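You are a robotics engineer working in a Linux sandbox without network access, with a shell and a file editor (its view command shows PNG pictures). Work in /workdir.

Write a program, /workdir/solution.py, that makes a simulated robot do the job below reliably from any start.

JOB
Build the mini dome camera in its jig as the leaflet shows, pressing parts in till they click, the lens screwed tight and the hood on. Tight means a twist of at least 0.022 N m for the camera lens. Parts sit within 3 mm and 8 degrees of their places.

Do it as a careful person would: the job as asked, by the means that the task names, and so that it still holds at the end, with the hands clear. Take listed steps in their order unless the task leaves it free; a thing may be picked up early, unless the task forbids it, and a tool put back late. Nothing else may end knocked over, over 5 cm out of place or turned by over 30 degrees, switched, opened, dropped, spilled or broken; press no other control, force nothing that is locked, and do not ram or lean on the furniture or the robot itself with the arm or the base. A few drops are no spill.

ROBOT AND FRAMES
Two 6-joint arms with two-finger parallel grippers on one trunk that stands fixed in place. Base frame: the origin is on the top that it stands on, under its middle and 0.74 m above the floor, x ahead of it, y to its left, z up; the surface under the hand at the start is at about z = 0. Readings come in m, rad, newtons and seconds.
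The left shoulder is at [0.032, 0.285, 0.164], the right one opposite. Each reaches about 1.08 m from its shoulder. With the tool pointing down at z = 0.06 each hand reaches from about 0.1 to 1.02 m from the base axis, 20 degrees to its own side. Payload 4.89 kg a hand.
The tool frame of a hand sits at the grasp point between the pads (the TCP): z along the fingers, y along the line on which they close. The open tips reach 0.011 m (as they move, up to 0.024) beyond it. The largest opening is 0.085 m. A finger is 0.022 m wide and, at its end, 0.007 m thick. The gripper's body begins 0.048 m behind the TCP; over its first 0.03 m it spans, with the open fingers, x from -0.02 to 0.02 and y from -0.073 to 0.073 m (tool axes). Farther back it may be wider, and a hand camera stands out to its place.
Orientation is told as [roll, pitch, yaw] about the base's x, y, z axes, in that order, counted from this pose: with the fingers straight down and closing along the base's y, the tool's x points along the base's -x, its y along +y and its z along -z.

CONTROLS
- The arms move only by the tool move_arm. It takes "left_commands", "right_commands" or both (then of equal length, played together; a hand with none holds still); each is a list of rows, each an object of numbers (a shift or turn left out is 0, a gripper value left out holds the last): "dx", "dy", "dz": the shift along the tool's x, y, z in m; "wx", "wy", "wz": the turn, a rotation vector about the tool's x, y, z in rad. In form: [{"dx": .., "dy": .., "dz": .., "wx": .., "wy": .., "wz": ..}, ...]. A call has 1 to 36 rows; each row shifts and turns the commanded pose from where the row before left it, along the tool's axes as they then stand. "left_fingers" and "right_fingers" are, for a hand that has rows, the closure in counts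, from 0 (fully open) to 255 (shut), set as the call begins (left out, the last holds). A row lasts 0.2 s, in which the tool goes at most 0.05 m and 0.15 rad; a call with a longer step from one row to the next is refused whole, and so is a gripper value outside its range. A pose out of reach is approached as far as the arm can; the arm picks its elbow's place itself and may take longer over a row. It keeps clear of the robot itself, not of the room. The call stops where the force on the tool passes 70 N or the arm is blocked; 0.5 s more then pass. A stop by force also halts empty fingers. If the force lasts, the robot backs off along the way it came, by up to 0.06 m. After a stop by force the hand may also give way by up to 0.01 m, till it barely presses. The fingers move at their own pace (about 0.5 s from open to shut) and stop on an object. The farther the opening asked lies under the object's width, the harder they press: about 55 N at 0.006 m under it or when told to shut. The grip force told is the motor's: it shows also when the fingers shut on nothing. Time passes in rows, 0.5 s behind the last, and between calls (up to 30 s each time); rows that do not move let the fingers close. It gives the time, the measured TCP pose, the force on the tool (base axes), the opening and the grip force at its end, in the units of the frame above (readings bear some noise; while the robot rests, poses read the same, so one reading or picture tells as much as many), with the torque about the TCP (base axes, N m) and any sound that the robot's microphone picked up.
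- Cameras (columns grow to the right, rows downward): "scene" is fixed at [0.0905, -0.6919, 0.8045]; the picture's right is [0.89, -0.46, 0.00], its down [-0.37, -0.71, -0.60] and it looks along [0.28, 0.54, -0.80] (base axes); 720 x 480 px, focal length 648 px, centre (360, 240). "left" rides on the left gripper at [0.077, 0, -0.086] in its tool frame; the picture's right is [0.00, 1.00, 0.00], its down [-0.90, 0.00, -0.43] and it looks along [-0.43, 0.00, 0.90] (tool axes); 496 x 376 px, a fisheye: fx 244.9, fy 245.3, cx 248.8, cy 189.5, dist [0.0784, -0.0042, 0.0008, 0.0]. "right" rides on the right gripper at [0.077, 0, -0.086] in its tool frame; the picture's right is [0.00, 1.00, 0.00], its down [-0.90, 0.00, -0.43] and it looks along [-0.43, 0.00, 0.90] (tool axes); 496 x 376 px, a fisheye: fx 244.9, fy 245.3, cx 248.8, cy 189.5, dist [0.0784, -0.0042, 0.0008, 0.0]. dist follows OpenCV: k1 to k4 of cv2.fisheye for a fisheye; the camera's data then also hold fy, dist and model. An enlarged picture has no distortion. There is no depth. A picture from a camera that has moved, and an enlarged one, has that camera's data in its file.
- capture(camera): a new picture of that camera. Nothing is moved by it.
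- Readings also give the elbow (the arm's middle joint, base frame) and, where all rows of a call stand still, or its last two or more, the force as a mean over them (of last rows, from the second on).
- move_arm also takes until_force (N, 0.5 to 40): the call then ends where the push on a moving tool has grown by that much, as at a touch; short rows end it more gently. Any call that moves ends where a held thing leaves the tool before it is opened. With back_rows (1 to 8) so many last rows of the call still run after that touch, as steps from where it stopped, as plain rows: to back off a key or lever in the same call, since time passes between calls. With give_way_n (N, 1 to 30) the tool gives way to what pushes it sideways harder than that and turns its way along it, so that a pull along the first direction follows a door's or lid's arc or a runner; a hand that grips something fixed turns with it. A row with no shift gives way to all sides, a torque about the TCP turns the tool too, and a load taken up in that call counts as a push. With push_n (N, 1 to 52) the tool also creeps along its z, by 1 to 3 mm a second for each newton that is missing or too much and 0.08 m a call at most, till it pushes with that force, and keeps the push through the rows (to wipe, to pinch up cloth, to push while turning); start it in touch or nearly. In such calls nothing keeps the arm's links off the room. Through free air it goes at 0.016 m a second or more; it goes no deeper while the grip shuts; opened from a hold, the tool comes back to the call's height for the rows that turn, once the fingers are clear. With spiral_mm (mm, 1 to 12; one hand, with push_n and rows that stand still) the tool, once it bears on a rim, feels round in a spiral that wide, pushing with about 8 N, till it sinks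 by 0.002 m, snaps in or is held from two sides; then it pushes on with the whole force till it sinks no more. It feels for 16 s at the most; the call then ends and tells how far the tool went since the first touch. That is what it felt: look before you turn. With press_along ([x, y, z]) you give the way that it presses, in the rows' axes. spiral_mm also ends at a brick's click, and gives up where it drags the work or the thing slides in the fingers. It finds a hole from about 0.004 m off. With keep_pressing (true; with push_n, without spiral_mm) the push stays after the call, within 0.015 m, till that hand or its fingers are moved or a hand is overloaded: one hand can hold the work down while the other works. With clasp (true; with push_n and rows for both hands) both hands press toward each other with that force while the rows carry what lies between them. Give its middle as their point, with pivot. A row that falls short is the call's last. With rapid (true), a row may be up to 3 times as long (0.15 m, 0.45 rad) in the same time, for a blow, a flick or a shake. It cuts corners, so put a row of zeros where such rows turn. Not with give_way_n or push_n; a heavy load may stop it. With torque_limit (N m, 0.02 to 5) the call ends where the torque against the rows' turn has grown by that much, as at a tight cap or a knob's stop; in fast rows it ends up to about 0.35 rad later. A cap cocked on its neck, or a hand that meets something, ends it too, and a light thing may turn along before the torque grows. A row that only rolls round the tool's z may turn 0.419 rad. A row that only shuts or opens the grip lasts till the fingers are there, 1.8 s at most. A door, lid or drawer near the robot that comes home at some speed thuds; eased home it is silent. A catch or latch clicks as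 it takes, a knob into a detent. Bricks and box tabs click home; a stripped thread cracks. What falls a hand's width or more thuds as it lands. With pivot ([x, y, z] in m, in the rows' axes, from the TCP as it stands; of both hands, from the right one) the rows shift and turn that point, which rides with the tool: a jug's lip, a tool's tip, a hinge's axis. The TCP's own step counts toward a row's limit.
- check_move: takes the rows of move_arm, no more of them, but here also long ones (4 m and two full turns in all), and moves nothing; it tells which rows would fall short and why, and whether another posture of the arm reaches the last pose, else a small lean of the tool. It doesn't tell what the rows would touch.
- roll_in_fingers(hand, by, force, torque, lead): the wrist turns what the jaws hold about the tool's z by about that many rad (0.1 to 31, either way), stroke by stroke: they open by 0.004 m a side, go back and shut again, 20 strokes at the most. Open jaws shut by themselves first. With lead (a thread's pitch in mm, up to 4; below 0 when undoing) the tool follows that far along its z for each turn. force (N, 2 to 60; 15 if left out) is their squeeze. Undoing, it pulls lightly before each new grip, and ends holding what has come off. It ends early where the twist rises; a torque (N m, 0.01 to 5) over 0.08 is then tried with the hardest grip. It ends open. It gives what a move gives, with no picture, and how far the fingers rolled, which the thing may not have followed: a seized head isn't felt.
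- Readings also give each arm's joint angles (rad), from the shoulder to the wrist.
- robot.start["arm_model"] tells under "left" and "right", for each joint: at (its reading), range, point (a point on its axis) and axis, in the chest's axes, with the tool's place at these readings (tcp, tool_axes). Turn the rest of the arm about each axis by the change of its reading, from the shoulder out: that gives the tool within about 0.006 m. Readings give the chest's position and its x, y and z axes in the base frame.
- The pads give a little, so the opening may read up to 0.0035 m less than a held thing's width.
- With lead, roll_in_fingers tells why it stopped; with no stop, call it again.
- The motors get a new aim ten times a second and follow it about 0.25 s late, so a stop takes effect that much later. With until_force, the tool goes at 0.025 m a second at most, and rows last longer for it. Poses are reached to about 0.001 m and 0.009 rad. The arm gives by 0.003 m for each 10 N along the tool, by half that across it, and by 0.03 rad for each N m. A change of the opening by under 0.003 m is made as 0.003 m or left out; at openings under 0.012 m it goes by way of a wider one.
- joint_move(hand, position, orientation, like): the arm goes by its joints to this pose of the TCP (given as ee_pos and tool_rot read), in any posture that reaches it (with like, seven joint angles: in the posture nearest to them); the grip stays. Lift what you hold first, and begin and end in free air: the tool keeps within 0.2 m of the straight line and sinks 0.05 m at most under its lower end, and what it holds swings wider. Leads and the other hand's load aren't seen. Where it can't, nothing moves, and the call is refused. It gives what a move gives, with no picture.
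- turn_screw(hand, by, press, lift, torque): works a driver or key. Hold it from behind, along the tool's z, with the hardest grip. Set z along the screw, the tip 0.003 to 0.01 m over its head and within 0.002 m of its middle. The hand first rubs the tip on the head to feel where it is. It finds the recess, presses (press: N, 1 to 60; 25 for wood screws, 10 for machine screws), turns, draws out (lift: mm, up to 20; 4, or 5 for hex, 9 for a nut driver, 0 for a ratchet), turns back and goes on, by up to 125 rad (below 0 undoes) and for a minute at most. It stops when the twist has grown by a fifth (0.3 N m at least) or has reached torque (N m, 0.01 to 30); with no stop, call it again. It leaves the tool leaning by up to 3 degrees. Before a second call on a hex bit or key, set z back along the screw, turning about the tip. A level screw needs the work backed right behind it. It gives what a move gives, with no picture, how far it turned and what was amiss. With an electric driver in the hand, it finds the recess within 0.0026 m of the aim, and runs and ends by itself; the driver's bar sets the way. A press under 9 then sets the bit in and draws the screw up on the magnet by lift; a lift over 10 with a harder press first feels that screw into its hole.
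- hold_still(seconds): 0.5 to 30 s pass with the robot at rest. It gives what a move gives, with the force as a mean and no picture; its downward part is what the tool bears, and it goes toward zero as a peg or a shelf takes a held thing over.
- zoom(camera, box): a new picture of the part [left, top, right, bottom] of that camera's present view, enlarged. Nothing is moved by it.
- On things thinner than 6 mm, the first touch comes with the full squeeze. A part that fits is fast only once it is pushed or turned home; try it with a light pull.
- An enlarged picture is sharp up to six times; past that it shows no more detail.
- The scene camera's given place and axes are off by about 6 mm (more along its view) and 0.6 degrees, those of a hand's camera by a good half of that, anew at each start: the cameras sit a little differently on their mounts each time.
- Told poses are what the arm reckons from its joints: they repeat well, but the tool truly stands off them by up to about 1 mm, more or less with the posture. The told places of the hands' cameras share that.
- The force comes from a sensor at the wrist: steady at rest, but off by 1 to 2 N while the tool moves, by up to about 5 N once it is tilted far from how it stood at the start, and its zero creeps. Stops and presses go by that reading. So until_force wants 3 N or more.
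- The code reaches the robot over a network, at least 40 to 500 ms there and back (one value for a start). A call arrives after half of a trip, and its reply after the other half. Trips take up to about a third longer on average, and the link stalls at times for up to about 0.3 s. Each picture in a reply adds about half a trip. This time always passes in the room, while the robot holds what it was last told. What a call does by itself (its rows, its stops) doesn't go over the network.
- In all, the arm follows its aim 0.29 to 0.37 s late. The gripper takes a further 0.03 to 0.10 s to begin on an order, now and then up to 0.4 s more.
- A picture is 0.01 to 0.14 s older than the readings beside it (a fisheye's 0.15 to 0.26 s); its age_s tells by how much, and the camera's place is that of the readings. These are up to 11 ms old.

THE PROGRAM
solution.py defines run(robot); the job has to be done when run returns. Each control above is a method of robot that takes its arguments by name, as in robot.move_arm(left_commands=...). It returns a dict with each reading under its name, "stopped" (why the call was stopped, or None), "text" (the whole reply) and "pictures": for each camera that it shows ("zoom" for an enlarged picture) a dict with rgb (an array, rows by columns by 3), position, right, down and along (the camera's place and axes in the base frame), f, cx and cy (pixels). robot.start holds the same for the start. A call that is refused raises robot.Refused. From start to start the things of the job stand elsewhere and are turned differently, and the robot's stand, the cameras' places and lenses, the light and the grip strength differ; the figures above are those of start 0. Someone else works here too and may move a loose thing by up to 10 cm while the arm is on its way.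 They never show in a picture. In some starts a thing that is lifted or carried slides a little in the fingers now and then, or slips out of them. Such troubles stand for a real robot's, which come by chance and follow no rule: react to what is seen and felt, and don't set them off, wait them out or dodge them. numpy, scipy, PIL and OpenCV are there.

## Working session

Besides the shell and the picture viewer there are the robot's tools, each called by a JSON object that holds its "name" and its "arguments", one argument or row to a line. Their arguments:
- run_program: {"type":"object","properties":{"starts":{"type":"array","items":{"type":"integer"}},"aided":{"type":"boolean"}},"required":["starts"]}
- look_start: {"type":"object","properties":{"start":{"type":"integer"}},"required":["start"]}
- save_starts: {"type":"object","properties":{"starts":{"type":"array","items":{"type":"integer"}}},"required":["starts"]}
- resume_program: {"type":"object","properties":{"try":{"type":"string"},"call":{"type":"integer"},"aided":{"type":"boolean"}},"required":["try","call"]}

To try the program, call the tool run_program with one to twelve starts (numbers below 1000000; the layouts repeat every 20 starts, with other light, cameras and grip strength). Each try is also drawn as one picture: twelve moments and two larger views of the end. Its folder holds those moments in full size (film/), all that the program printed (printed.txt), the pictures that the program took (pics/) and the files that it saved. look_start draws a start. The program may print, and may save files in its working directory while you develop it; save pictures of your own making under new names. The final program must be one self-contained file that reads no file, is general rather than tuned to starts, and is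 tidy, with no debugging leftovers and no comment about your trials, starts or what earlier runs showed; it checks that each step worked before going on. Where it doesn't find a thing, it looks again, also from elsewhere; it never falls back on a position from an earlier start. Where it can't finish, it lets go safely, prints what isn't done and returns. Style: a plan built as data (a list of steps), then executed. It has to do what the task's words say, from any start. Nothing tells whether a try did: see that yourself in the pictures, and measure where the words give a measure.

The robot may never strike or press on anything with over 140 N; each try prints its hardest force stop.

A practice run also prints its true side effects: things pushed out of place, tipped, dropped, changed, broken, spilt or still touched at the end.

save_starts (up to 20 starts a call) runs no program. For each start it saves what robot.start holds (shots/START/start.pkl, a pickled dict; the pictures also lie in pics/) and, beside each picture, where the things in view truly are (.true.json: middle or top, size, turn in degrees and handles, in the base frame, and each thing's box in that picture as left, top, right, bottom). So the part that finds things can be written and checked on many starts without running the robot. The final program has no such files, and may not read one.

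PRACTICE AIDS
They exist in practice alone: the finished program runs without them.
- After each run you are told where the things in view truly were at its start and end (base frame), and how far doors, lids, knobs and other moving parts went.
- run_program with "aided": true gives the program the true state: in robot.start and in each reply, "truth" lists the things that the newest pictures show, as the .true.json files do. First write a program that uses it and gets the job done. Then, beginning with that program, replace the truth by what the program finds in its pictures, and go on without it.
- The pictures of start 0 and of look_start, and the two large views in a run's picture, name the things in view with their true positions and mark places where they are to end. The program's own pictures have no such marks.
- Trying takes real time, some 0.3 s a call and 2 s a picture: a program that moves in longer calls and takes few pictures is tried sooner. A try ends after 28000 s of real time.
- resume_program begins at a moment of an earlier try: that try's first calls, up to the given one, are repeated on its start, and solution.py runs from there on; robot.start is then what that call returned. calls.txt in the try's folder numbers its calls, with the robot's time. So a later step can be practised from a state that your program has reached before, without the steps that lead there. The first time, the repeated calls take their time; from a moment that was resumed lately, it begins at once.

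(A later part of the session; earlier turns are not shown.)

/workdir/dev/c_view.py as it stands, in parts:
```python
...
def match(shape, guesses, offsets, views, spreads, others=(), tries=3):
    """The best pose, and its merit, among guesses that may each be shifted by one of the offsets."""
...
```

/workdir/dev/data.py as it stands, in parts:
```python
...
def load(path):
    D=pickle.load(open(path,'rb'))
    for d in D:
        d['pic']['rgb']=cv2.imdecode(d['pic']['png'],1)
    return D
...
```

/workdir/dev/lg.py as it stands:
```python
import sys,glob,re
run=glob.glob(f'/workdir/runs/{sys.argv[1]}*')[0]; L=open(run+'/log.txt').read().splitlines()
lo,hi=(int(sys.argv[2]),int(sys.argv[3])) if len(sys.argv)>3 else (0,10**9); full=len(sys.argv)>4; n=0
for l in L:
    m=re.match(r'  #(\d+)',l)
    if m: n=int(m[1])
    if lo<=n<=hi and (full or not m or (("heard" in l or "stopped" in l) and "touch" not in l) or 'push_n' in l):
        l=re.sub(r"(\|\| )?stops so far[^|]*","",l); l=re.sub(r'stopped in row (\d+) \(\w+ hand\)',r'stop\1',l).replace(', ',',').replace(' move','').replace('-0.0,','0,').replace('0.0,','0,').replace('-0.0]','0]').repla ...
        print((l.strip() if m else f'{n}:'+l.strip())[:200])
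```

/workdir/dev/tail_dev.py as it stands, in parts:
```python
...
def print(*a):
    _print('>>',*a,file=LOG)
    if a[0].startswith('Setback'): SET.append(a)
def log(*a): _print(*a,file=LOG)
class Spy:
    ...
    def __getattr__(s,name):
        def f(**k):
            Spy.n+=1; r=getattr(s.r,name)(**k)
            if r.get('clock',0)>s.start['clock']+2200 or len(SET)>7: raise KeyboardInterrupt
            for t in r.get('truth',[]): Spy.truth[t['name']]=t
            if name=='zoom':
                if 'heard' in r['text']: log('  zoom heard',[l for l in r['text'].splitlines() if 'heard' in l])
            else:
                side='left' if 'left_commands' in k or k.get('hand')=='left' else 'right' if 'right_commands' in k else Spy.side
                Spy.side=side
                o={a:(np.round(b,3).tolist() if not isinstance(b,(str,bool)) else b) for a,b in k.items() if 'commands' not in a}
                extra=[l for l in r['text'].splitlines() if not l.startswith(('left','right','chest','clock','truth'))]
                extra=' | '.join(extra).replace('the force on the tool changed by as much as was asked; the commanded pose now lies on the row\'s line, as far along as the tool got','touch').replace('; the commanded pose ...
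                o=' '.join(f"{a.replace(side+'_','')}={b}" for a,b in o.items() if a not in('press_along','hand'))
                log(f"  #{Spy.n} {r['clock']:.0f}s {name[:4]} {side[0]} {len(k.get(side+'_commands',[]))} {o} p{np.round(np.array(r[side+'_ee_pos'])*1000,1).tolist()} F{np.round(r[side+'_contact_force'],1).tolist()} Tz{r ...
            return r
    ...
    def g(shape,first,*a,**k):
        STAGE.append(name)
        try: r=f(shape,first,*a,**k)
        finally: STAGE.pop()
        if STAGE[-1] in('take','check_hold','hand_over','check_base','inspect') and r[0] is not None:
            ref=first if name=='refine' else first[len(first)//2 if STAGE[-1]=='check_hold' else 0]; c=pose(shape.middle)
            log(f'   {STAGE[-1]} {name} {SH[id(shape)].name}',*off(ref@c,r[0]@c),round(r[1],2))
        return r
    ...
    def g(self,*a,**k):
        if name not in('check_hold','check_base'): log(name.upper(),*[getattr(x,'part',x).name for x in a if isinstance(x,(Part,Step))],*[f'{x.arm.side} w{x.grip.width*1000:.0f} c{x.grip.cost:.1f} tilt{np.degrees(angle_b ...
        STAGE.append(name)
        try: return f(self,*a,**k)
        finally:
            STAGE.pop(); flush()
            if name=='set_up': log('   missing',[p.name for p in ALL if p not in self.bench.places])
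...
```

```bash
cd /workdir; grep "#131 " runs/028_start212/log.txt | cut -c1-500; python3 dev/lg.py 028_start212 111 117 f | cut -c1-150; python3 dev/lg.py 028_start216 400 424 | cut -c1-200; grep -B1 "didn't get through" runs/028_start216/log.txt | head -2 | cut -c1-500
```

```text
  #131 326s move l 28 fingers=188 p[212.5, -200.9, 152.9] F[-0.3, -0.7, 0.2] Tz0.03 w22.0 g0 
#111 look right
111:take match microphone [0.1,-0.2,0] [0,0,0.4] 0.8
#112 273s r 21 until_force=8 p[267.9,-246.1,46.7] F[-0.6,0.3,0.4] Tz0.02 w15.5 g0
#113 275s r 9 until_force=8 p[267.6,-246.4,44.4] F[-0.8,-0.5,0.5] Tz0.0 w15.5 g0
#114 277s r 5 until_force=6 p[267.2,-246.3,33.0] F[-0.4,-0.5,0.7] Tz0.01 w15.5 g0
#115 279s r 3 fingers=241 p[267.2,-246.3,33.0] F[-0.5,-0.4,0.6] Tz0.02 w5.6 g0
#116 280s r 3 fingers=207 p[267.2,-246.3,33.0] F[-0.4,-0.6,0.7] Tz0.02 w15.5 g0
#117 282s r 4  p[267.1,-246.4,96.8] F[-0.3,-0.1,-0.3] Tz-0.02 w15.5 g0
117:>> Setback: the fingers didn't get round the microphone.
117:CHECKPOINT microphone 117
117:INSERT microphone
117:IDENTIFY microphone
404:CLICK pan ring
#413 926s r 3  p[296.0,29.0,63.3] F[-1.6,-4.2,24.0] Tz0.0 w0.0 g33 || head pan,tilt: [0.113,1.054] | heard: snap
416:TRUE pan ring ([296.0,30,50],-89.0,0) base ([303.0,30,24.0],-90,0)
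416:>> The pan ring is in.
416:CHECKPOINT eyeball 416
416:INSERT eyeball
416:IDENTIFY eyeball
420:fit eyeball ([526.7,-262.3,14.7],[0.77,-0.01,0.64]) 0.65 truth ([526.0,-261.0,15.0],-68.0,50)
420:fit liner ([533.8,-272.7,26.2],[-0.97,-0.23,-0.04]) 0.25 truth ([305.0,-95.0,22.0],-42.0,0)
420:TAKE eyeball left w47 c1.7 tilt45
422:>> Setback: the left arm didn't get through.
422:CHECKPOINT eyeball 422
422:INSERT eyeball
422:IDENTIFY eyeball
  #422 953s move l 27 fingers=91 p[496.6, -286.8, 158.3] F[-1.0, 2.0, -1.4] Tz-0.15 w55.2 g0 || head pan, tilt: [0.113, 1.054]
>> Setback: the left arm didn't get through.
```

```bash
cd /workdir; cat > dev/tz.py <<'EOF'
import sys,glob,re
for r in sys.argv[1:]:
    L=open(glob.glob(f'/workdir/runs/{r}*')[0]+'/log.txt').read().splitlines(); on=False; out=[]; cur=[]
    for l in L:
        if l.startswith('SCREW'): on=True
        elif l.startswith(('CLICK','>>')): on=False
        m=re.match(r'  #(\d+) \S+ (\w+) .*p\[(.*?)\] F\[(.*?)\] Tz(\S+) w(\S+) g(\d+)(.*)',l)
        if on and m:
            if int(m[7])>5: cur.append(f"{round(float(m[5])*100)}"+('' if m[2]=='hold' else f"/{float(m[4].split(',')[2]):.0f}")+('!'+m[8][-10:] if 'heard' in m[8] else ''))
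            elif cur: out.append(f'#{m[1]} '+' '.join(cur)+f' ->{round(float(m[5])*100)} z'+m[3].split(',')[2]); cur=[]
    print(r,len(out),'strokes'); print('\n'.join(out[:1]+out[-3:]))
EOF
python3 dev/tz.py 028_start221 028_start222 028_start200
```

```text
028_start221 14 strokes
#416 2/1 2 3 2 2 3/1 2/2 2/2 3/1 3/1 3/1 3/1 2/1 3/1 3/1 ->2 z 104.3
#630 2/1 2 2 2 2 2/6 2/9 2/6 1/9 3/8 3/9 1/6 2/8 3/9 3/9 ->3 z 104.9
#648 3/1 1 2 2 2 1/6 2/6 3/8 1/9 2/6 1/9 2/9 1/8 2/9 2/6 ->3 z 103.7
#664 0/1 1 0 1 1 1/6 2/6 2/9 3/8 2/6 6/9 5/8 5/8 ->2 z 104.3
028_start222 14 strokes
#449 0/-1 -1 -1 -1 0 -1/-1 1/-1 1/-1 1/-0 0/-0 0/-1 0/-1 1/-0 1/-1 -1/-1 ->0 z 105.6
#652 -2/-1 -1 -2 -1 -1 -1/2 1/7 1/5 -1/7 -1/4 0/7 -1/7 -1/4 0/7 0/7 0/6 1/6 ->0 z 104.1
#670 -1/-0 0 0 0 -1 -1/4 -1/5 -1/7 0/4 -1/7 0/6 -1/7 -1/4 -1/7 -1/6 ->-1 z 104.1
#685 -1/-1 -2 -2 -2 -2 -2/5 0/4 0/8 1/4 3/7 1/6 2/6 ->-2 z 104.5
028_start200 14 strokes
#517 -1/-0 -1 -1 -1 -2 1/-1 1/-1 -1/-1 0/-1 0/0 0/-0 -1/-0 -1/-1 0/-0 0/-0 0/-0 1/-1 ->0 z 105.4
#731 -1/-1 -2 -1 -1 -1 1/5 -1/4 -1/7 0/8 0/5 -1/7 -1/4 -1/7 0/8 -1/4 0/7 ->-1 z 104.4
#749 0/-1 1 0 0 0 -1/5 -1/5 0/5 -1/8 0/5 0/7 0/5 0/8 -1/4 0/8 ->-1 z 104.0
#765 -2/-1 -2 -2 -2 -2 1/5 0/5 0/4 1/8 0/5 2/8 2/5 2/7 ->0 z 103.9
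```

```bash
cd /workdir; ls shots | head -30 | tr '\n' ' '; ls shots/0/pics; python3 - <<'EOF'
import cv2,glob,numpy as np
ims=[]
for s in range(20):
    f=glob.glob(f'/workdir/shots/{s}/pics/*scene.png')[0]; im=cv2.resize(cv2.imread(f),(312,208),interpolation=cv2.INTER_AREA); cv2.putText(im,str(s),(4,16),0,0.6,(0,0,255),2); ims.append(im)
cv2.imwrite('/tmp/o.png',np.vstack([np.hstack(ims[i:i+5]) for i in range(0,20,5)]))
EOF
```

```text
0 1 10 11 12 13 14 15 16 17 18 19 2 3 4 5 6 7 8 9 000_left.json
000_left.png
000_left.true.json
000_right.json
000_right.png
000_right.true.json
000_scene.json
000_scene.png
000_scene.true.json
```

View /tmp/o.png

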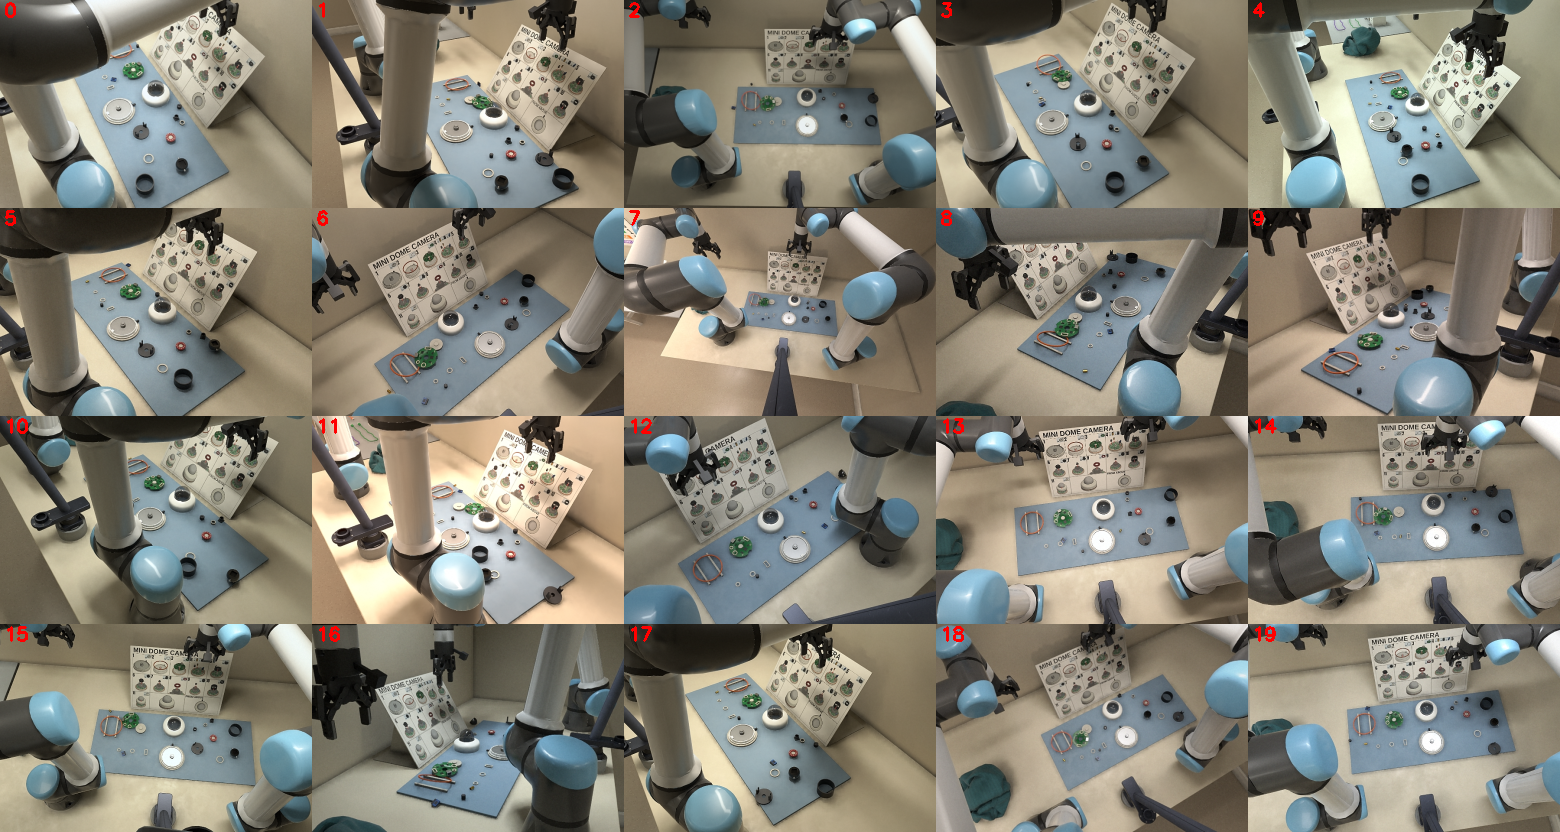

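```bash
cd /workdir; python3 - <<'EOF'
import cv2,glob,json,numpy as np
ims=[]
for s in (2,13,19,14,7,12,6,18):
    f=glob.glob(f'/workdir/shots/{s}/pics/*scene.png')[0]; j=json.load(open(f[:-3]+'json')); im=cv2.imread(f)
    xs=np.arange(0.95,0.45,-0.002); ys=np.arange(0.9,-0.9,-0.0024)
    P=np.stack(np.broadcast_arrays(xs[:,None],ys[None],0.),-1)-j['position']; z=P@np.array(j['along'])
    u=j['cx']+j['f']*(P@np.array(j['right']))/z; v=j['cy']+j['f']*(P@np.array(j['down']))/z
    o=cv2.remap(im,u.astype('f4'),v.astype('f4'),1)
    for x in (0.6,0.7,0.8): r=int((0.95-x)/0.002); o[r,::12]=(0,0,255); o[r,1::12]=(0,0,255); cv2.putText(o,str(x),(2,r),0,0.4,(0,0,255),1)
    cv2.putText(o,str(s),(40,16),0,0.6,(0,0,255),2); ims.append(o)
cv2.imwrite('/tmp/o.png',np.vstack([np.hstack(ims[i:i+2]) for i in range(0,8,2)]))
EOF
```

```text
(no output)
```

View /tmp/o.png

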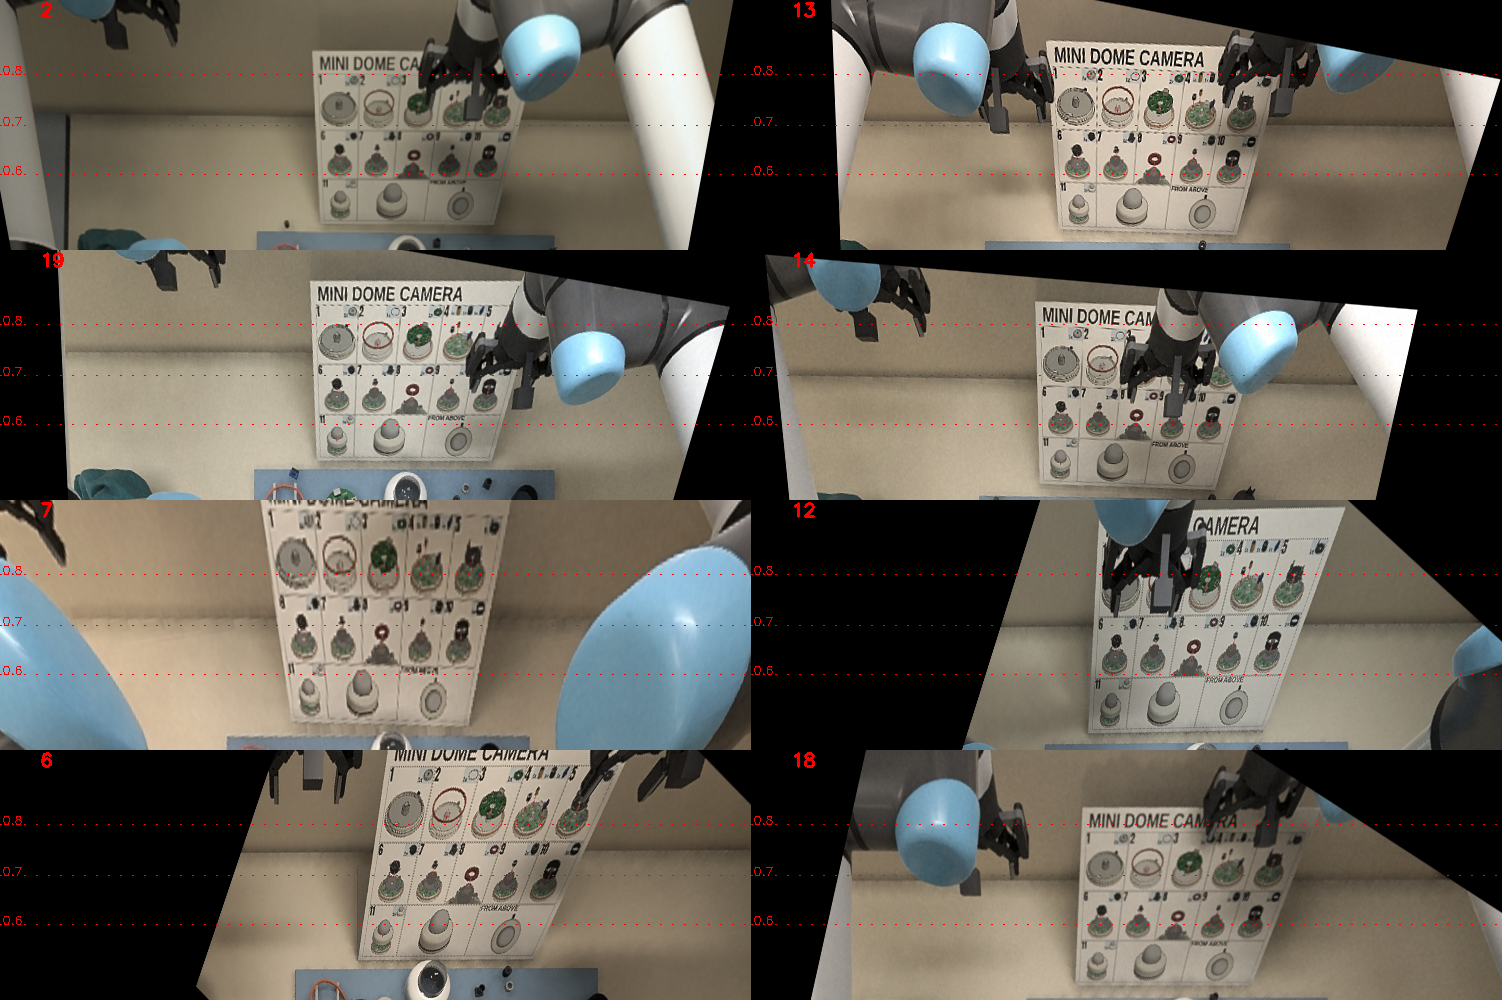

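```bash
cd /workdir; python3 dev/lg.py 028_start200 174 305 | cut -c1-150 | grep -v "CHECKP\|INSERT\|IDENT" | head -60
```

```text
177:fit power module ([285.9,25.9,10.8],[-0.63,-0.78,0.02]) 0.78 truth ([286.0,27.0,11.0],-129.0,90)
177:TAKE power module left w18 c0.9 tilt0
179:take match power module [-0.1,0.5,0] [0,0,0] 0.81
185:HAND_OVER left w18 c0.9 tilt45 right w6 c0.0 tilt45
188:check_hold refine power module [-0.9,-0.3,0.4] [-0.1,0.6,0.1] 0.45
188:check_hold match power module [-2.6,-0.3,2.5] [-0.3,2.6,0] 0.64
189:hand_over refine power module [-0.4,1.0,0.9] [-0.3,-0.2,0.2] 0.68
201:check_hold refine power module [-0.1,0,0] [-0.1,0,0.1] 0.26
201:check_hold match power module [2.8,-0.1,-3.6] [-0.7,2.1,0.4] 0.3
201:>> Setback: the power module doesn't sit in the fingers as it should.
201:SET_DOWN
210:fit power module ([315.9,-41.5,16.3],[0,0,1.0]) 0.82 truth ([316.0,-41.0,17.0],119.0,0)
210:TAKE power module right w6 c0.0 tilt0
213:take match power module [-0.4,1.0,0] [0,0,0.1] 0.76
223:check_hold refine power module [-0.6,-0.3,0] [0,-0.1,0] 0.31
223:check_hold match power module [0,0.5,-1.1] [0,-21.8,0.3] 0.44
223:>> Setback: the power module doesn't sit in the fingers as it should.
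223:SET_DOWN
232:fit power module ([314.7,-41.7,15.8],[0.01,0.01,1.0]) 0.81 truth ([315.0,-41.0,17.0],118.0,0)
232:TAKE power module right w6 c0.0 tilt0
235:take match power module [-0.5,1.1,0] [0,0,0.2] 0.75
245:check_hold refine power module [0.2,0,0.1] [-0.1,0.2,0.1] 0.32
245:check_hold match power module [1.6,0.2,-3.2] [-0.2,-22.4,0.1] 0.42
245:>> Setback: the power module doesn't sit in the fingers as it should.
245:SET_DOWN
254:fit power module ([315.0,-41.5,16.2],[0.01,0.02,1.0]) 0.79 truth ([315.0,-41.0,17.0],119.0,0)
254:TAKE power module right w6 c0.0 tilt0
257:take match power module [-0.5,1.3,0] [0,0,0.4] 0.74
267:check_hold refine power module [0.2,-0.1,0.2] [-0.1,0.1,0] 0.34
267:check_hold match power module [0.4,-0.3,0.1] [-1.0,3.1,0.3] 0.42
267:>> Setback: the power module doesn't sit in the fingers as it should.
267:SET_DOWN
276:fit power module ([315.6,-41.3,16.0],[0.01,0.01,1.0]) 0.81 truth ([316.0,-41.0,17.0],119.0,0)
276:TAKE power module right w6 c0.0 tilt0
279:take match power module [-0.7,0.9,0] [0,0,0.2] 0.71
289:check_hold refine power module [0.1,-0.3,0.1] [-0.1,0.1,0] 0.37
289:check_hold match power module [0.3,-0.3,0.2] [0.1,3.0,-0.1] 0.42
290:check_base refine circuit board [-0.1,0.4,0] [0,0,0.2] 0.69
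#298 717s r 3  p[245.8,-153.6,56.8] F[-2.9,-2.3,15.0] Tz0.0 w6.1 g22 || heard: snap
302:CLICK power module
302:TRUE power module ([246.0,-154.0,32.0],92.0,0) base ([252.0,-120,24.0],-90,0)
302:>> The power module is in.
```

```bash
cd /workdir; sed -i "s/('left','right','chest','clock','truth')/('left','right','chest','clock','truth','head')/" dev/tail_dev.py; python3 dev/lg.py 028_start216 130 350 | sed 's/|| head pan[^|]*//' | cut -c1-170 | grep -v "CHECKP\|INSERT\|IDENT" | head -90
```

```text
130:fit microphone ([309.4,295.5,12.0],[0.35,0.94,-0.02]) 0.74 truth ([309.0,296.0,12.0],159.0,90)
130:TAKE microphone left w8 c0.0 tilt0
132:take match microphone [0,0.4,0] [0,0,-0.2] 0.79
139:SET_DOWN
148:fit microphone ([386.8,-72.3,11.7],[0.93,-0.35,0]) 0.79 truth ([386.0,-71.0,12.0],69.0,90)
148:TAKE microphone right w8 c0.9 tilt0
150:take match microphone [-0.1,0.1,0] [0,0,0] 0.76
156:HAND_OVER right w8 c0.9 tilt45 left w8 c0.0 tilt45
159:check_hold refine microphone [1.0,0.1,0] [0,0,0] 0.72
159:check_hold match microphone [3.1,0,-2.4] [0,1.4,0] 0.71
160:hand_over refine microphone [0.6,-0.1,0.4] [0.1,0.2,-0.2] 0.62
172:check_hold refine microphone [-0.1,-0.5,0] [-0.1,0.3,0] 0.63
172:check_hold match microphone [-4.4,-0.5,7.3] [-0.2,4.2,0] 0.74
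173:check_base refine circuit board [0,0.5,0] [0,0,0.9] 0.57
187:CLICK microphone
198:INSPECT microphone
202:inspect refine microphone [0,-0.6,1.1] [0,0,-0.6] 0.21
202:inspect match microphone [1.6,2.4,-0.3] [-26.7,2.6,-1.1] 0.26
202:>> Setback: the microphone doesn't lie in its seat.
206:fit microphone ([316.7,52.6,23.5],[-0.04,0,1.0]) 0.24 truth ([314.0,134.0,12.0],-87.0,90)
206:SEARCH microphone
214:fit microphone ([314.6,133.4,12.3],[1.0,0.05,0.01]) 0.7 truth ([314.0,134.0,12.0],-87.0,90)
214:TAKE microphone left w14 c2.2 tilt45
216:take match microphone [-0.2,-0.3,0] [0,0,-0.1] 0.78
223:SET_DOWN
232:fit microphone ([387.2,-71.8,11.7],[-0.05,1.0,-0.01]) 0.8 truth ([387.0,-71.0,12.0],3.0,90)
232:TAKE microphone right w8 c0.9 tilt0
234:take match microphone [0,0,0] [0,0,-0.1] 0.83
239:HAND_OVER right w8 c0.9 tilt45 left w8 c0.0 tilt45
242:check_hold refine microphone [0,-0.3,-0.2] [0,0,-0.1] 0.75
242:check_hold match microphone [0.5,-0.3,-0.8] [0,0.4,-0.1] 0.76
243:hand_over refine microphone [0.5,0,0.4] [-0.1,0.3,-0.3] 0.63
253:check_hold refine microphone [0.2,-0.7,0.1] [-0.2,0.2,0] 0.67
253:check_hold match microphone [-3.9,-0.3,7.1] [-0.2,4.1,0] 0.74
254:check_base refine circuit board [0.2,0.4,0] [0,0,0.1] 0.53
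#263 610s l 3  p[319.0,53.4,55.3] F[-3.4,-0.8,11.2] Tz0.02 w7.6 g35 | heard: snap
267:CLICK microphone
267:TRUE microphone ([319.0,54.0,31.0],-131.0,0) base ([303.0,30,24.0],-90,0)
267:>> The microphone is in.
271:fit speaker ([311.4,351.4,14.7],[0,-0.04,1.0]) 0.7 truth ([311.0,352.0,15.0],-70,0)
271:TAKE speaker left w12 c0.0 tilt0
273:take match speaker [0,-0.2,0] [0,0,0] 0.84
281:check_hold refine speaker [0.1,-0.7,0] [0,-0.4,0] 0.69
281:check_hold match speaker [-1.0,-0.7,1.6] [0.1,4.0,0] 0.7
282:check_base refine circuit board [0.2,-0.6,0] [0,0,-0.1] 0.71
#290 666s l 3  p[295.6,63.0,54.7] F[-1.1,0.8,13.2] Tz0.01 w11.6 g20 | heard: snap
294:CLICK speaker
294:TRUE speaker ([295.0,63.0,30],-75.0,0) base ([303.0,30,24.0],-90,0)
294:>> The speaker is in.
298:fit power module ([372.9,396.5,8.1],[-0.97,0.23,-0.06]) 0.67 truth ([373.0,397.0,8.0],90,96)
298:TAKE power module left w17 c1.9 tilt27
300:take match power module [0.5,0.1,0] [0,0,-0.1] 0.87
308:>> Setback: the fingers didn't get round the power module.
312:fit power module ([362.7,387.5,17.6],[0.23,0.04,0.97]) 0.2 truth ([409.0,434.0,3.0],-166.0,90)
312:SEARCH power module
320:fit power module ([410,433.5,2.8],[-1.0,-0.03,0.01]) 0.71 truth ([409.0,434.0,3.0],-166.0,90)
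320:TAKE power module left w18 c0.9 tilt0
322:take match power module [-0.5,-0.3,0] [0,0,-0.1] 0.74
329:HAND_OVER left w18 c0.9 tilt45 right w6 c0.0 tilt45
332:check_hold refine power module [0.2,-0.6,0.5] [0,0,0] 0.72
332:check_hold match power module [-0.5,-0.6,1.9] [-0.3,2.5,0] 0.82
333:hand_over refine power module [-0.1,-0.5,-0.7] [0.9,0.2,-0.4] 0.64
343:check_hold refine power module [0.1,-0.3,0.1] [-0.1,0.1,0] 0.32
343:check_hold match power module [0.2,-0.2,0.1] [-0.2,2.2,-0.2] 0.46
343:>> Setback: the power module doesn't sit in the fingers as it should.
343:SET_DOWN
```

```bash
cd /workdir; cat > /tmp/t3.py <<'EOF'
import glob,re,numpy as np
for d in sorted(glob.glob('/workdir/runs/02[68]*')):
    L=open(d+'/log.txt').read().splitlines(); n=0
    for i,l in enumerate(L):
        m=re.match(r'  #(\d+)',l)
        if m: n=m[1]
        m=re.match(r'   check_hold refine (.*?) (\[.*?\]) (\[.*?\]) (\S+)',l)
        if m:
            k=re.match(r'   check_hold match (.*?) (\[.*?\]) (\[.*?\]) (\S+)',L[i+1]); a=np.array(eval(m[2])); b=np.array(eval(k[2])); r=eval(k[3])[1]
            per=lambda v:0.83*v[0]+0.55*v[2]
            if abs(per(b))>0.9 or abs(r)>5 or float(m[4])<0.5: print(d[-3:],n,m[1][:9],'steady',m[4],round(per(a),1),'| slid',k[4],b.tolist(),'perp',round(per(b),1),'rot',r)
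EOF
python3 /tmp/t3.py; for r in 028_start221 028_start200 026_start205 026_start203 026_start201; do grep -B3 "slipped out" runs/$r/log.txt | head -4 | cut -c1-230; done
```

```text
201 54 sealing r steady 0.88 1.2 | slid 0.89 [1.7, 0.2, -0.4] perp 1.2 rot -0.3
201 143 microphon steady 0.57 -0.6 | slid 0.54 [-0.7, 0.1, 0.8] perp -0.1 rot 8.5
203 123 circuit b steady 0.47 1.2 | slid 0.79 [0.7, 0.1, 4.4] perp 3.0 rot 0.1
203 260 power mod steady 0.5 -0.1 | slid 0.49 [-1.0, 0.8, 0.8] perp -0.4 rot -5.1
203 365 image sen steady 0.55 0.0 | slid 0.7 [-1.2, 0.4, -1.2] perp -1.7 rot -2.0
205 54 sealing r steady 0.66 -0.2 | slid 0.86 [-0.3, 0.1, -1.3] perp -1.0 rot -0.1
205 153 microphon steady 0.49 0.4 | slid 0.55 [-0.6, 0.1, 2.0] perp 0.6 rot 1.0
205 233 power mod steady 0.44 0.1 | slid 0.55 [0.0, -0.2, -0.4] perp -0.2 rot -29.7
205 276 power mod steady 0.54 0.4 | slid 0.6 [0.8, -0.4, -1.7] perp -0.3 rot -24.1
205 627 lamp ring steady 0.68 1.1 | slid 0.76 [-0.0, -0.4, 2.0] perp 1.1 rot 2.1
200 135 microphon steady 0.55 0.2 | slid 0.54 [2.9, -0.2, -2.4] perp 1.1 rot 9.2
200 188 power mod steady 0.45 -0.5 | slid 0.64 [-2.6, -0.3, 2.5] perp -0.8 rot 2.6
200 201 power mod steady 0.26 -0.1 | slid 0.3 [2.8, -0.1, -3.6] perp 0.3 rot 2.1
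200 223 power mod steady 0.31 -0.5 | slid 0.44 [-0.0, 0.5, -1.1] perp -0.6 rot -21.8
200 245 power mod steady 0.32 0.2 | slid 0.42 [1.6, 0.2, -3.2] perp -0.4 rot -22.4
200 267 power mod steady 0.34 0.3 | slid 0.42 [0.4, -0.3, 0.1] perp 0.4 rot 3.1
200 289 power mod steady 0.37 0.1 | slid 0.42 [0.3, -0.3, 0.2] perp 0.4 rot 3.0
212 49 sealing r steady 0.87 -1.6 | slid 0.87 [-1.6, 0.2, -0.5] perp -1.6 rot -0.1
216 159 microphon steady 0.72 0.8 | slid 0.71 [3.1, -0.0, -2.4] perp 1.3 rot 1.4
216 343 power mod steady 0.32 0.1 | slid 0.46 [0.2, -0.2, 0.1] perp 0.2 rot 2.2
216 363 power mod steady 0.42 -0.2 | slid 0.46 [-2.0, 0.1, 1.1] perp -1.1 rot -18.1
221 226 power mod steady 0.57 0.5 | slid 0.58 [-0.8, 0.4, -1.4] perp -1.4 rot -30.5
221 255 pan ring steady 0.53 -0.1 | slid 0.73 [0.2, -0.0, 5.2] perp 3.0 rot 0.3
222 235 power mod steady 0.41 0.6 | slid 0.39 [3.7, 0.6, -5.0] perp 0.3 rot 0.5
  #45 119s move l 5 until_force=6 p[366.0, 312.9, 40.2] F[0.2, -0.1, 0.7] Tz0.01 w14.5 g0 
  #46 120s move l 3 fingers=251 p[366.0, 313.0, 40.2] F[0.0, 0.3, 0.7] Tz0.02 w4.3 g43 
  #47 122s move l 7  p[365.7, 312.8, 80.4] F[0.1, 0.2, -0.3] Tz-0.01 w0.0 g34 || stopped in row 7 (left hand): the held thing left the tool
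>> Setback: the sealing ring slipped out of the fingers.
  #313 752s move r 6 until_force=6 p[275.5, -233.2, 39.8] F[-0.3, -0.5, 0.6] Tz0.0 w54.4 g0 
  #314 753s move r 3 fingers=127 p[275.6, -233.1, 40.0] F[-0.5, -1.1, 0.9] Tz0.01 w46.1 g17 
  #315 755s move r 7  p[275.1, -233.0, 78.7] F[0.1, -0.6, -0.8] Tz-0.01 w43.2 g0 || stopped in row 6 (right hand): the held thing left the tool
>> Setback: the pan ring slipped out of the fingers.
  #634 1285s move l 4  p[379.2, 87.8, 164.7] F[3.1, 1.0, -1.0] Tz-0.46 w40.2 g0 || stops so far: 2, the hardest at 104 N
>> Setback: the fingers didn't get round the lamp ring.
CHECKPOINT lamp ring 634
>> Setback: the lamp ring slipped out of the fingers.
  #65 179s move l 3 fingers=255 p[417.1, 170.1, 39.8] F[-0.7, 0.4, -0.1] Tz0.0 w4.4 g47 
  #66 181s move l 8  p[417.1, 170.0, 79.6] F[0.5, 0.3, -1.4] Tz-0.02 w4.4 g46 
  #67 184s move l 16  p[370.4, 95.1, 135.0] F[0.4, 0.0, -0.4] Tz0.0 w0.0 g40 || stopped in row 5 (left hand): the held thing left the tool
>> Setback: the sealing ring slipped out of the fingers.
```

```bash
cd /workdir; python3 dev/lg.py 028_start216 299 308 f | sed 's/|| head pan[^|]*//' | cut -c1-150; python3 dev/lg.py 028_start200 440 464 f | cut -c1-230; python3 dev/lg.py 028_start200 775 843 f | cut -c1-250 | grep -v "look\|CHECKP\|IDENT\|INSERT"
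```

```text
#299 688s l 25 fingers=180 p[375.9,437.2,107.9] F[1.2,0.7,2.0] Tz-0.05 w24.8 g0 
#300 look left
300:take match power module [0.5,0.1,0] [0,0,-0.1] 0.87
#301 693s l 21 until_force=8 p[372.4,406.0,41.3] F[1.5,1.0,2.2] Tz-0.09 w24.8 g0 
#302 696s l 9 until_force=8 p[373.7,404.6,41.9] F[1.1,0.8,1.6] Tz-0.06 w24.8 g0 
#303 698s l 9 until_force=8 p[373.0,404.2,41.7] F[1.3,0.7,1.5] Tz-0.08 w24.8 g0 
#304 701s l 9 until_force=8 p[373.7,405.1,42.3] F[1.6,0.4,1.7] Tz-0.1 w24.8 g0 
#305 703s l 6 until_force=6 p[372.5,399.5,31.2] F[1.2,0.5,2.0] Tz-0.06 w24.8 g0 
#306 704s l 3 fingers=214 p[372.5,399.5,31.2] F[1.1,0.6,2.0] Tz-0.06 w14.0 g0 
#307 706s l 3 fingers=180 p[372.4,399.5,31.2] F[1.1,0.6,2.0] Tz-0.05 w24.8 g0 
#308 708s l 4  p[375.1,428.0,88.6] F[1.4,0.7,1.4] Tz-0.08 w25.2 g0 
308:>> Setback: the fingers didn't get round the power module.
308:CHECKPOINT power module 308
308:INSERT power module
308:IDENTIFY power module
#440 1016s r 21 until_force=8 p[350.1,-299.7,54.5] F[0.5,-0.8,0.1] Tz-0.01 w40.3 g0
#441 1018s r 9 until_force=8 p[350,-299.7,54.1] F[0.2,-0.4,-0.2] Tz0.0 w40.3 g0
#442 1020s r 6 until_force=6 p[349.5,-299.9,41.8] F[0.5,-0.4,0.3] Tz0.0 w40.3 g0
#443 1022s r 3 fingers=169 p[349.6,-299.9,41.8] F[0.4,-0.7,-0.2] Tz0.0 w30.7 g17
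#444 1024s r 7  p[349.2,-299.7,81.9] F[0.2,-0.4,-0.7] Tz0.0 w30.7 g17
#445 1029s r 17  p[243.9,-120.3,109.7] F[1.1,-0.8,0.1] Tz0.01 w30.7 g17
#446 look right
446:check_hold refine lamp ring [0,0.2,0.1] [0.3,0.2,-0.2] 0.72
446:check_hold match lamp ring [-0.1,0.3,0.3] [0.6,0.1,-0.2] 0.72
#447 look right
447:check_base refine circuit board [0.1,-0.1,0] [0,0,0] 0.26
#448 1031s r 3  p[244.6,-120.7,108.9] F[0.5,-0.1,-0.4] Tz0.0 w30.7 g17
#449 1032s r 3 until_force=4 p[245.1,-119.9,105.7] F[0.8,-0.2,-0.1] Tz0.01 w30.7 g18
#450 1035s r 9 until_force=8 p[243.4,-120.8,104.9] F[0.5,-0.3,0.1] Tz0.01 w30.7 g17
#451 1038s r 9 until_force=8 p[244.7,-120.1,105.8] F[1.0,0.4,-0.4] Tz0.0 w30.7 g17
#452 1040s r 9 until_force=8 p[244.8,-120.7,105.2] F[1.2,-0.1,-0.3] Tz0.0 w30.7 g18
#453 1042s r 5 until_force=4 p[243.5,-120.3,99.5] F[0.4,-0.1,-2.1] Tz-0.01 w30.7 g17 || stop4: touch
#454 1058s r 5 push_n=10 spiral_mm=3 p[242.0,-119.4,92.7] F[0.1,-0.5,1.0] Tz0.0 w30.7 g16 || the right tool went since the first touch: [-0.0023,0.0008,-0.0057] | heard: pop | stop5: it sank and bears
#455 1060s r 3  p[241.9,-119.5,92.8] F[0.9,-0.3,0.5] Tz0.01 w30.7 g17
#456 1061s r 3  p[241.9,-119.5,92.8] F[0.5,-0.3,0.6] Tz0.01 w30.7 g16
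#457 1063s r 3  p[241.9,-119.5,92.8] F[0.7,-0.5,0.4] Tz0.01 w30.7 g16
#458 1064s r 3  p[241.9,-119.5,92.6] F[-0.1,-0.7,2.3] Tz0.0 w30.7 g17
#459 1066s r 3 fingers=135 p[241.8,-119.3,91.5] F[0.8,0.1,0] Tz0.0 w40.0 g0 || heard: snap
#460 1067s r 4  p[240.4,-119.8,156.2] F[0.6,-0.3,-1.1] Tz-0.01 w40.0 g0
460:INSPECT lamp ring
#461 1070s r 8 fingers=0 p[224.4,-100,182.8] F[0.4,-0.2,-0.7] Tz-0.01 w84.8 g0
#462 look right
#463 1074s r 13 fingers=0 p[264.6,-140.3,183.5] F[0.1,-0.6,0.5] Tz0.0 w84.8 g0
#464 look right
464:inspect refine lamp ring [-0.5,1.1,0.8] [-0.1,-0.1,1.5] 0.72
464:inspect match lamp ring [-0.5,1.1,0.8] [-0.1,-0.4,1.5] 0.71
464:CLICK lamp ring
464:TRUE lamp ring ([245.0,-119.0,72.0],4.0,0) base ([251.0,-119.0,24.0],-86.0,0)
464:>> The lamp ring is in.
464:CHECKPOINT lens 464
464:INSERT lens
464:IDENTIFY lens
#775 1592s r 9 until_force=8 p[218.9,-403.1,49.1] F[2.1,0.9,-0.5] Tz0.08 w62.1 g0
#776 1594s r 9 until_force=8 p[218.1,-402.8,49.1] F[2.2,1.0,-0.8] Tz0.08 w62.1 g0
#777 1596s r 5 until_force=6 p[212.8,-402.8,38.7] F[2.4,1.4,-0.2] Tz0.13 w62.1 g0
#778 1598s r 3 fingers=104 p[212.9,-402.8,38.7] F[2.4,1.3,-0.2] Tz0.11 w53.6 g17
#779 1600s r 7  p[212.4,-403.5,78.2] F[1.3,1.3,-0.8] Tz0.1 w53.6 g17
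779:SET_DOWN
#780 1603s r 12  p[381.4,-400.1,54.8] F[2.7,0.8,-0.3] Tz0.1 w53.1 g16
#781 1605s r 7 until_force=4 p[381.6,-401.3,38.4] F[2.6,0.8,0.4] Tz0.07 w53.1 g16 || stop6: touch
#782 1607s r 3 fingers=70 p[381.5,-401.3,38.4] F[2.5,0.6,-0.5] Tz0.07 w61.6 g0
#783 1608s r 4  p[413.6,-401.0,93.8] F[1.5,0.5,-0.6] Tz0.06 w61.6 g0
#784 1612s r 12 fingers=0 p[355.0,-381.7,132.4] F[1.1,1.1,-1.4] Tz-0.07 w85.1 g0
#786 1617s r 19 fingers=0 p[395.6,-380.6,133.0] F[0.5,1.2,-0.9] Tz0.03 w85.1 g0
787:fit liner ([376.7,-401.1,21.8],[0,0,1.0]) 0.74 truth ([377.0,-401.0,22.0],-17.0,0)
787:TAKE liner right w54 c0.0 tilt0
#788 1622s r 16 fingers=70 p[377.0,-401.2,125.6] F[1.2,1.1,-0.9] Tz0.0 w62.4 g0
789:take match liner [0.1,0.1,0] [0,0,0] 0.81
#790 1627s r 21 until_force=8 p[376.6,-401.2,51.2] F[0.9,0.7,-0.2] Tz0.0 w62.4 g0
#791 1630s r 9 until_force=8 p[376.6,-401.2,52.3] F[1.1,0.8,-0.8] Tz0.0 w62.4 g0
#792 1632s r 6 until_force=6 p[376.5,-401.1,39.9] F[1.4,0.9,-0.7] Tz0.0 w62.4 g0
#793 1634s r 3 fingers=104 p[376.4,-401.1,40.1] F[1.4,1.2,-0.2] Tz-0.01 w52.5 g16
#794 1636s r 8  p[376.2,-401.0,80.6] F[0.8,1.1,-1.2] Tz-0.01 w52.5 g16
#795 1638s r 3 fingers=115 p[376.2,-401.0,80.5] F[0.5,0.9,-1.3] Tz-0.01 w52.5 g38
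#796 1641s r 14  p[242.4,-119.6,129.3] F[1.3,0.5,-0.7] Tz-0.01 w52.5 g38
797:check_hold refine liner [-0.2,0.2,0.2] [0,-0.1,0] 0.76
797:check_hold match liner [-0.3,0.2,0.3] [0,-0.2,0] 0.77
798:check_base refine circuit board [1.6,0.7,0] [0,0,0.1] 0.25
#799 1644s r 3  p[245.2,-119.0,127.1] F[0.6,0.4,-0.8] Tz0.0 w52.5 g38
#800 1646s r 9 until_force=4 p[244.8,-118.8,99.2] F[0.7,1.0,0] Tz0.0 w52.5 g38
#801 1649s r 9 until_force=8 p[244.5,-119.1,98.7] F[1.4,1.4,-0.7] Tz0.0 w52.5 g38
#802 1652s r 9 until_force=8 p[244.6,-118.8,99.6] F[1.0,0.9,-0.9] Tz-0.02 w52.5 g38
#803 1654s r 10 until_force=4 p[244.9,-118.8,72.1] F[1.4,1.0,0.4] Tz0.0 w52.5 g38 || stop10: touch
#804 1656s r 3  p[244.9,-118.7,72.0] F[0.4,0.5,5.3] Tz0.01 w52.5 g38
#805 1657s r 3  p[245.0,-118.8,72.0] F[0.7,0.4,5.3] Tz0.01 w52.5 g38
#806 1659s r 3  p[244.9,-118.9,71.6] F[1.0,0.8,-1.0] Tz-0.01 w52.5 g30
#807 1661s r 3  p[245.0,-118.9,71.6] F[0.5,0.6,1.6] Tz-0.01 w52.5 g31
#808 1662s r 3 fingers=70 p[244.7,-118.8,70.5] F[1.1,0.7,-0.4] Tz-0.01 w61.6 g0
#809 1664s r 4  p[244.4,-118.8,134.9] F[0.9,1.2,-1.4] Tz-0.02 w61.6 g0
809:INSPECT liner
#810 1668s r 13 fingers=0 p[225.0,-99.0,164.6] F[0.9,0.8,-1.3] Tz-0.07 w85.1 g0
#812 1671s r 12 fingers=0 p[265.1,-138.5,165.2] F[1.2,1.0,-0.2] Tz0.05 w85.1 g0
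813:inspect refine liner [-0.8,0.1,0.7] [-0.4,0.4,-0.4] 0.69
813:inspect match liner [-0.9,0,0.8] [-0.5,0.7,3.8] 0.69
813:CLICK liner
813:TRUE liner ([245.0,-119.0,54.0],-62.0,0) base ([252.0,-119.0,24.0],-86.0,0)
813:>> The liner is in.
#814 1675s r 12 fingers=0 p[368.3,-97.8,160.7] F[0.9,0.7,-1.8] Tz-0.06 w85.1 g0
#816 1679s r 12 fingers=0 p[409.3,-138.7,160.6] F[1.0,1.0,-0.6] Tz0.05 w85.1 g0
817:fit hood ([389.6,-119.2,47.2],[0,0,1.0]) 0.78 truth ([390,-120,47.0],-90,0)
817:TAKE hood right w59 c0.0 tilt0
#818 1684s r 14 fingers=54 p[389.6,-119.2,152.8] F[1.0,0.7,-0.4] Tz-0.01 w67.2 g0
819:take match hood [0.4,-0.2,0] [0,0,0] 0.81
#820 1690s r 21 until_force=8 p[389.7,-119.1,80.1] F[1.4,1.1,-0.6] Tz0.0 w67.2 g0
#821 1692s r 9 until_force=8 p[389.9,-119.7,79.9] F[1.1,0.6,-0.8] Tz0.01 w67.2 g0
#822 1694s r 5 until_force=6 p[389.2,-119.3,68.3] F[1.2,0.4,-1.1] Tz0.01 w67.2 g0
#823 1696s r 3 fingers=88 p[389.2,-119.3,68.4] F[0.7,0.4,-1.4] Tz0.01 w59.2 g17
#824 1698s r 7  p[389.3,-119.4,108.4] F[0.3,0.7,-1.8] Tz-0.01 w59.2 g17
#825 1700s r 3 fingers=99 p[389.3,-119.5,108.1] F[0.4,0.9,-1.9] Tz-0.01 w58.9 g44
#826 1703s r 10  p[244.9,-119.1,156.9] F[0.8,0.3,-1.2] Tz0.02 w58.9 g44
827:check_hold refine hood [0.2,0.1,0.3] [0,0,0] 0.73
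827:check_hold match hood [0.1,0.1,0.8] [0,0.3,0] 0.75
828:check_base refine base [-0.2,-0.6,0] [0,0,0] 0.28
#829 1705s r 3  p[244.7,-119.0,155.5] F[0.4,0.3,-1.5] Tz0.01 w58.9 g44
#830 1710s r 19 until_force=4 p[244.7,-119.7,89.4] F[0.8,0.7,-1.4] Tz0.0 w58.9 g44
#831 1712s r 9 until_force=8 p[244.8,-119.5,89.0] F[1.1,0.7,-2.1] Tz0.0 w58.9 g44
#832 1715s r 9 until_force=8 p[244.6,-119.6,89.4] F[1.0,0.4,-1.4] Tz0.0 w58.9 g44
#833 1716s r 5 until_force=4 p[244.4,-119.1,83.0] F[1.0,0.3,-0.1] Tz0.01 w58.9 g44 || stop4: touch
#834 1718s r 3  p[244.6,-119.1,82.9] F[0.1,-0.5,5.1] Tz0.0 w58.9 g44
#835 1719s r 3  p[244.8,-119.0,82.8] F[-0.6,-1.8,10.9] Tz0.01 w58.9 g44
#836 1721s r 3  p[244.7,-119.0,82.7] F[0.3,-1.3,15.4] Tz0.0 w58.9 g44
#837 1722s r 3  p[244.9,-119.1,81.6] F[-1.2,-0.9,18.5] Tz0.0 w58.9 g44
#838 1724s r 3  p[244.9,-118.7,79.2] F[0.4,-0.9,18.6] Tz0.0 w58.9 g44
#839 1725s r 3  p[244.4,-119.2,77.8] F[-0.2,-2.6,22.8] Tz-0.01 w58.9 g44 || heard: snap
#840 1726s r 3  p[244.2,-119.6,77.9] F[3.6,4.0,4.5] Tz0.04 w58.9 g44
#841 1728s r 3  p[244.2,-119.6,77.9] F[1.6,1.1,-0.3] Tz0.04 w58.9 g44
#842 1730s r 3 fingers=54 p[243.9,-119.8,77.1] F[1.1,1.1,-0.2] Tz0.0 w67.2 g0
#843 1731s r 4  p[243.3,-120.2,141.1] F[0.7,0.4,-1.2] Tz-0.01 w67.2 g0
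843:CLICK hood
843:TRUE hood ([245.0,-120,60],-91.0,0) base ([252.0,-119.0,24.0],-86.0,0)
843:>> The hood is in.
```

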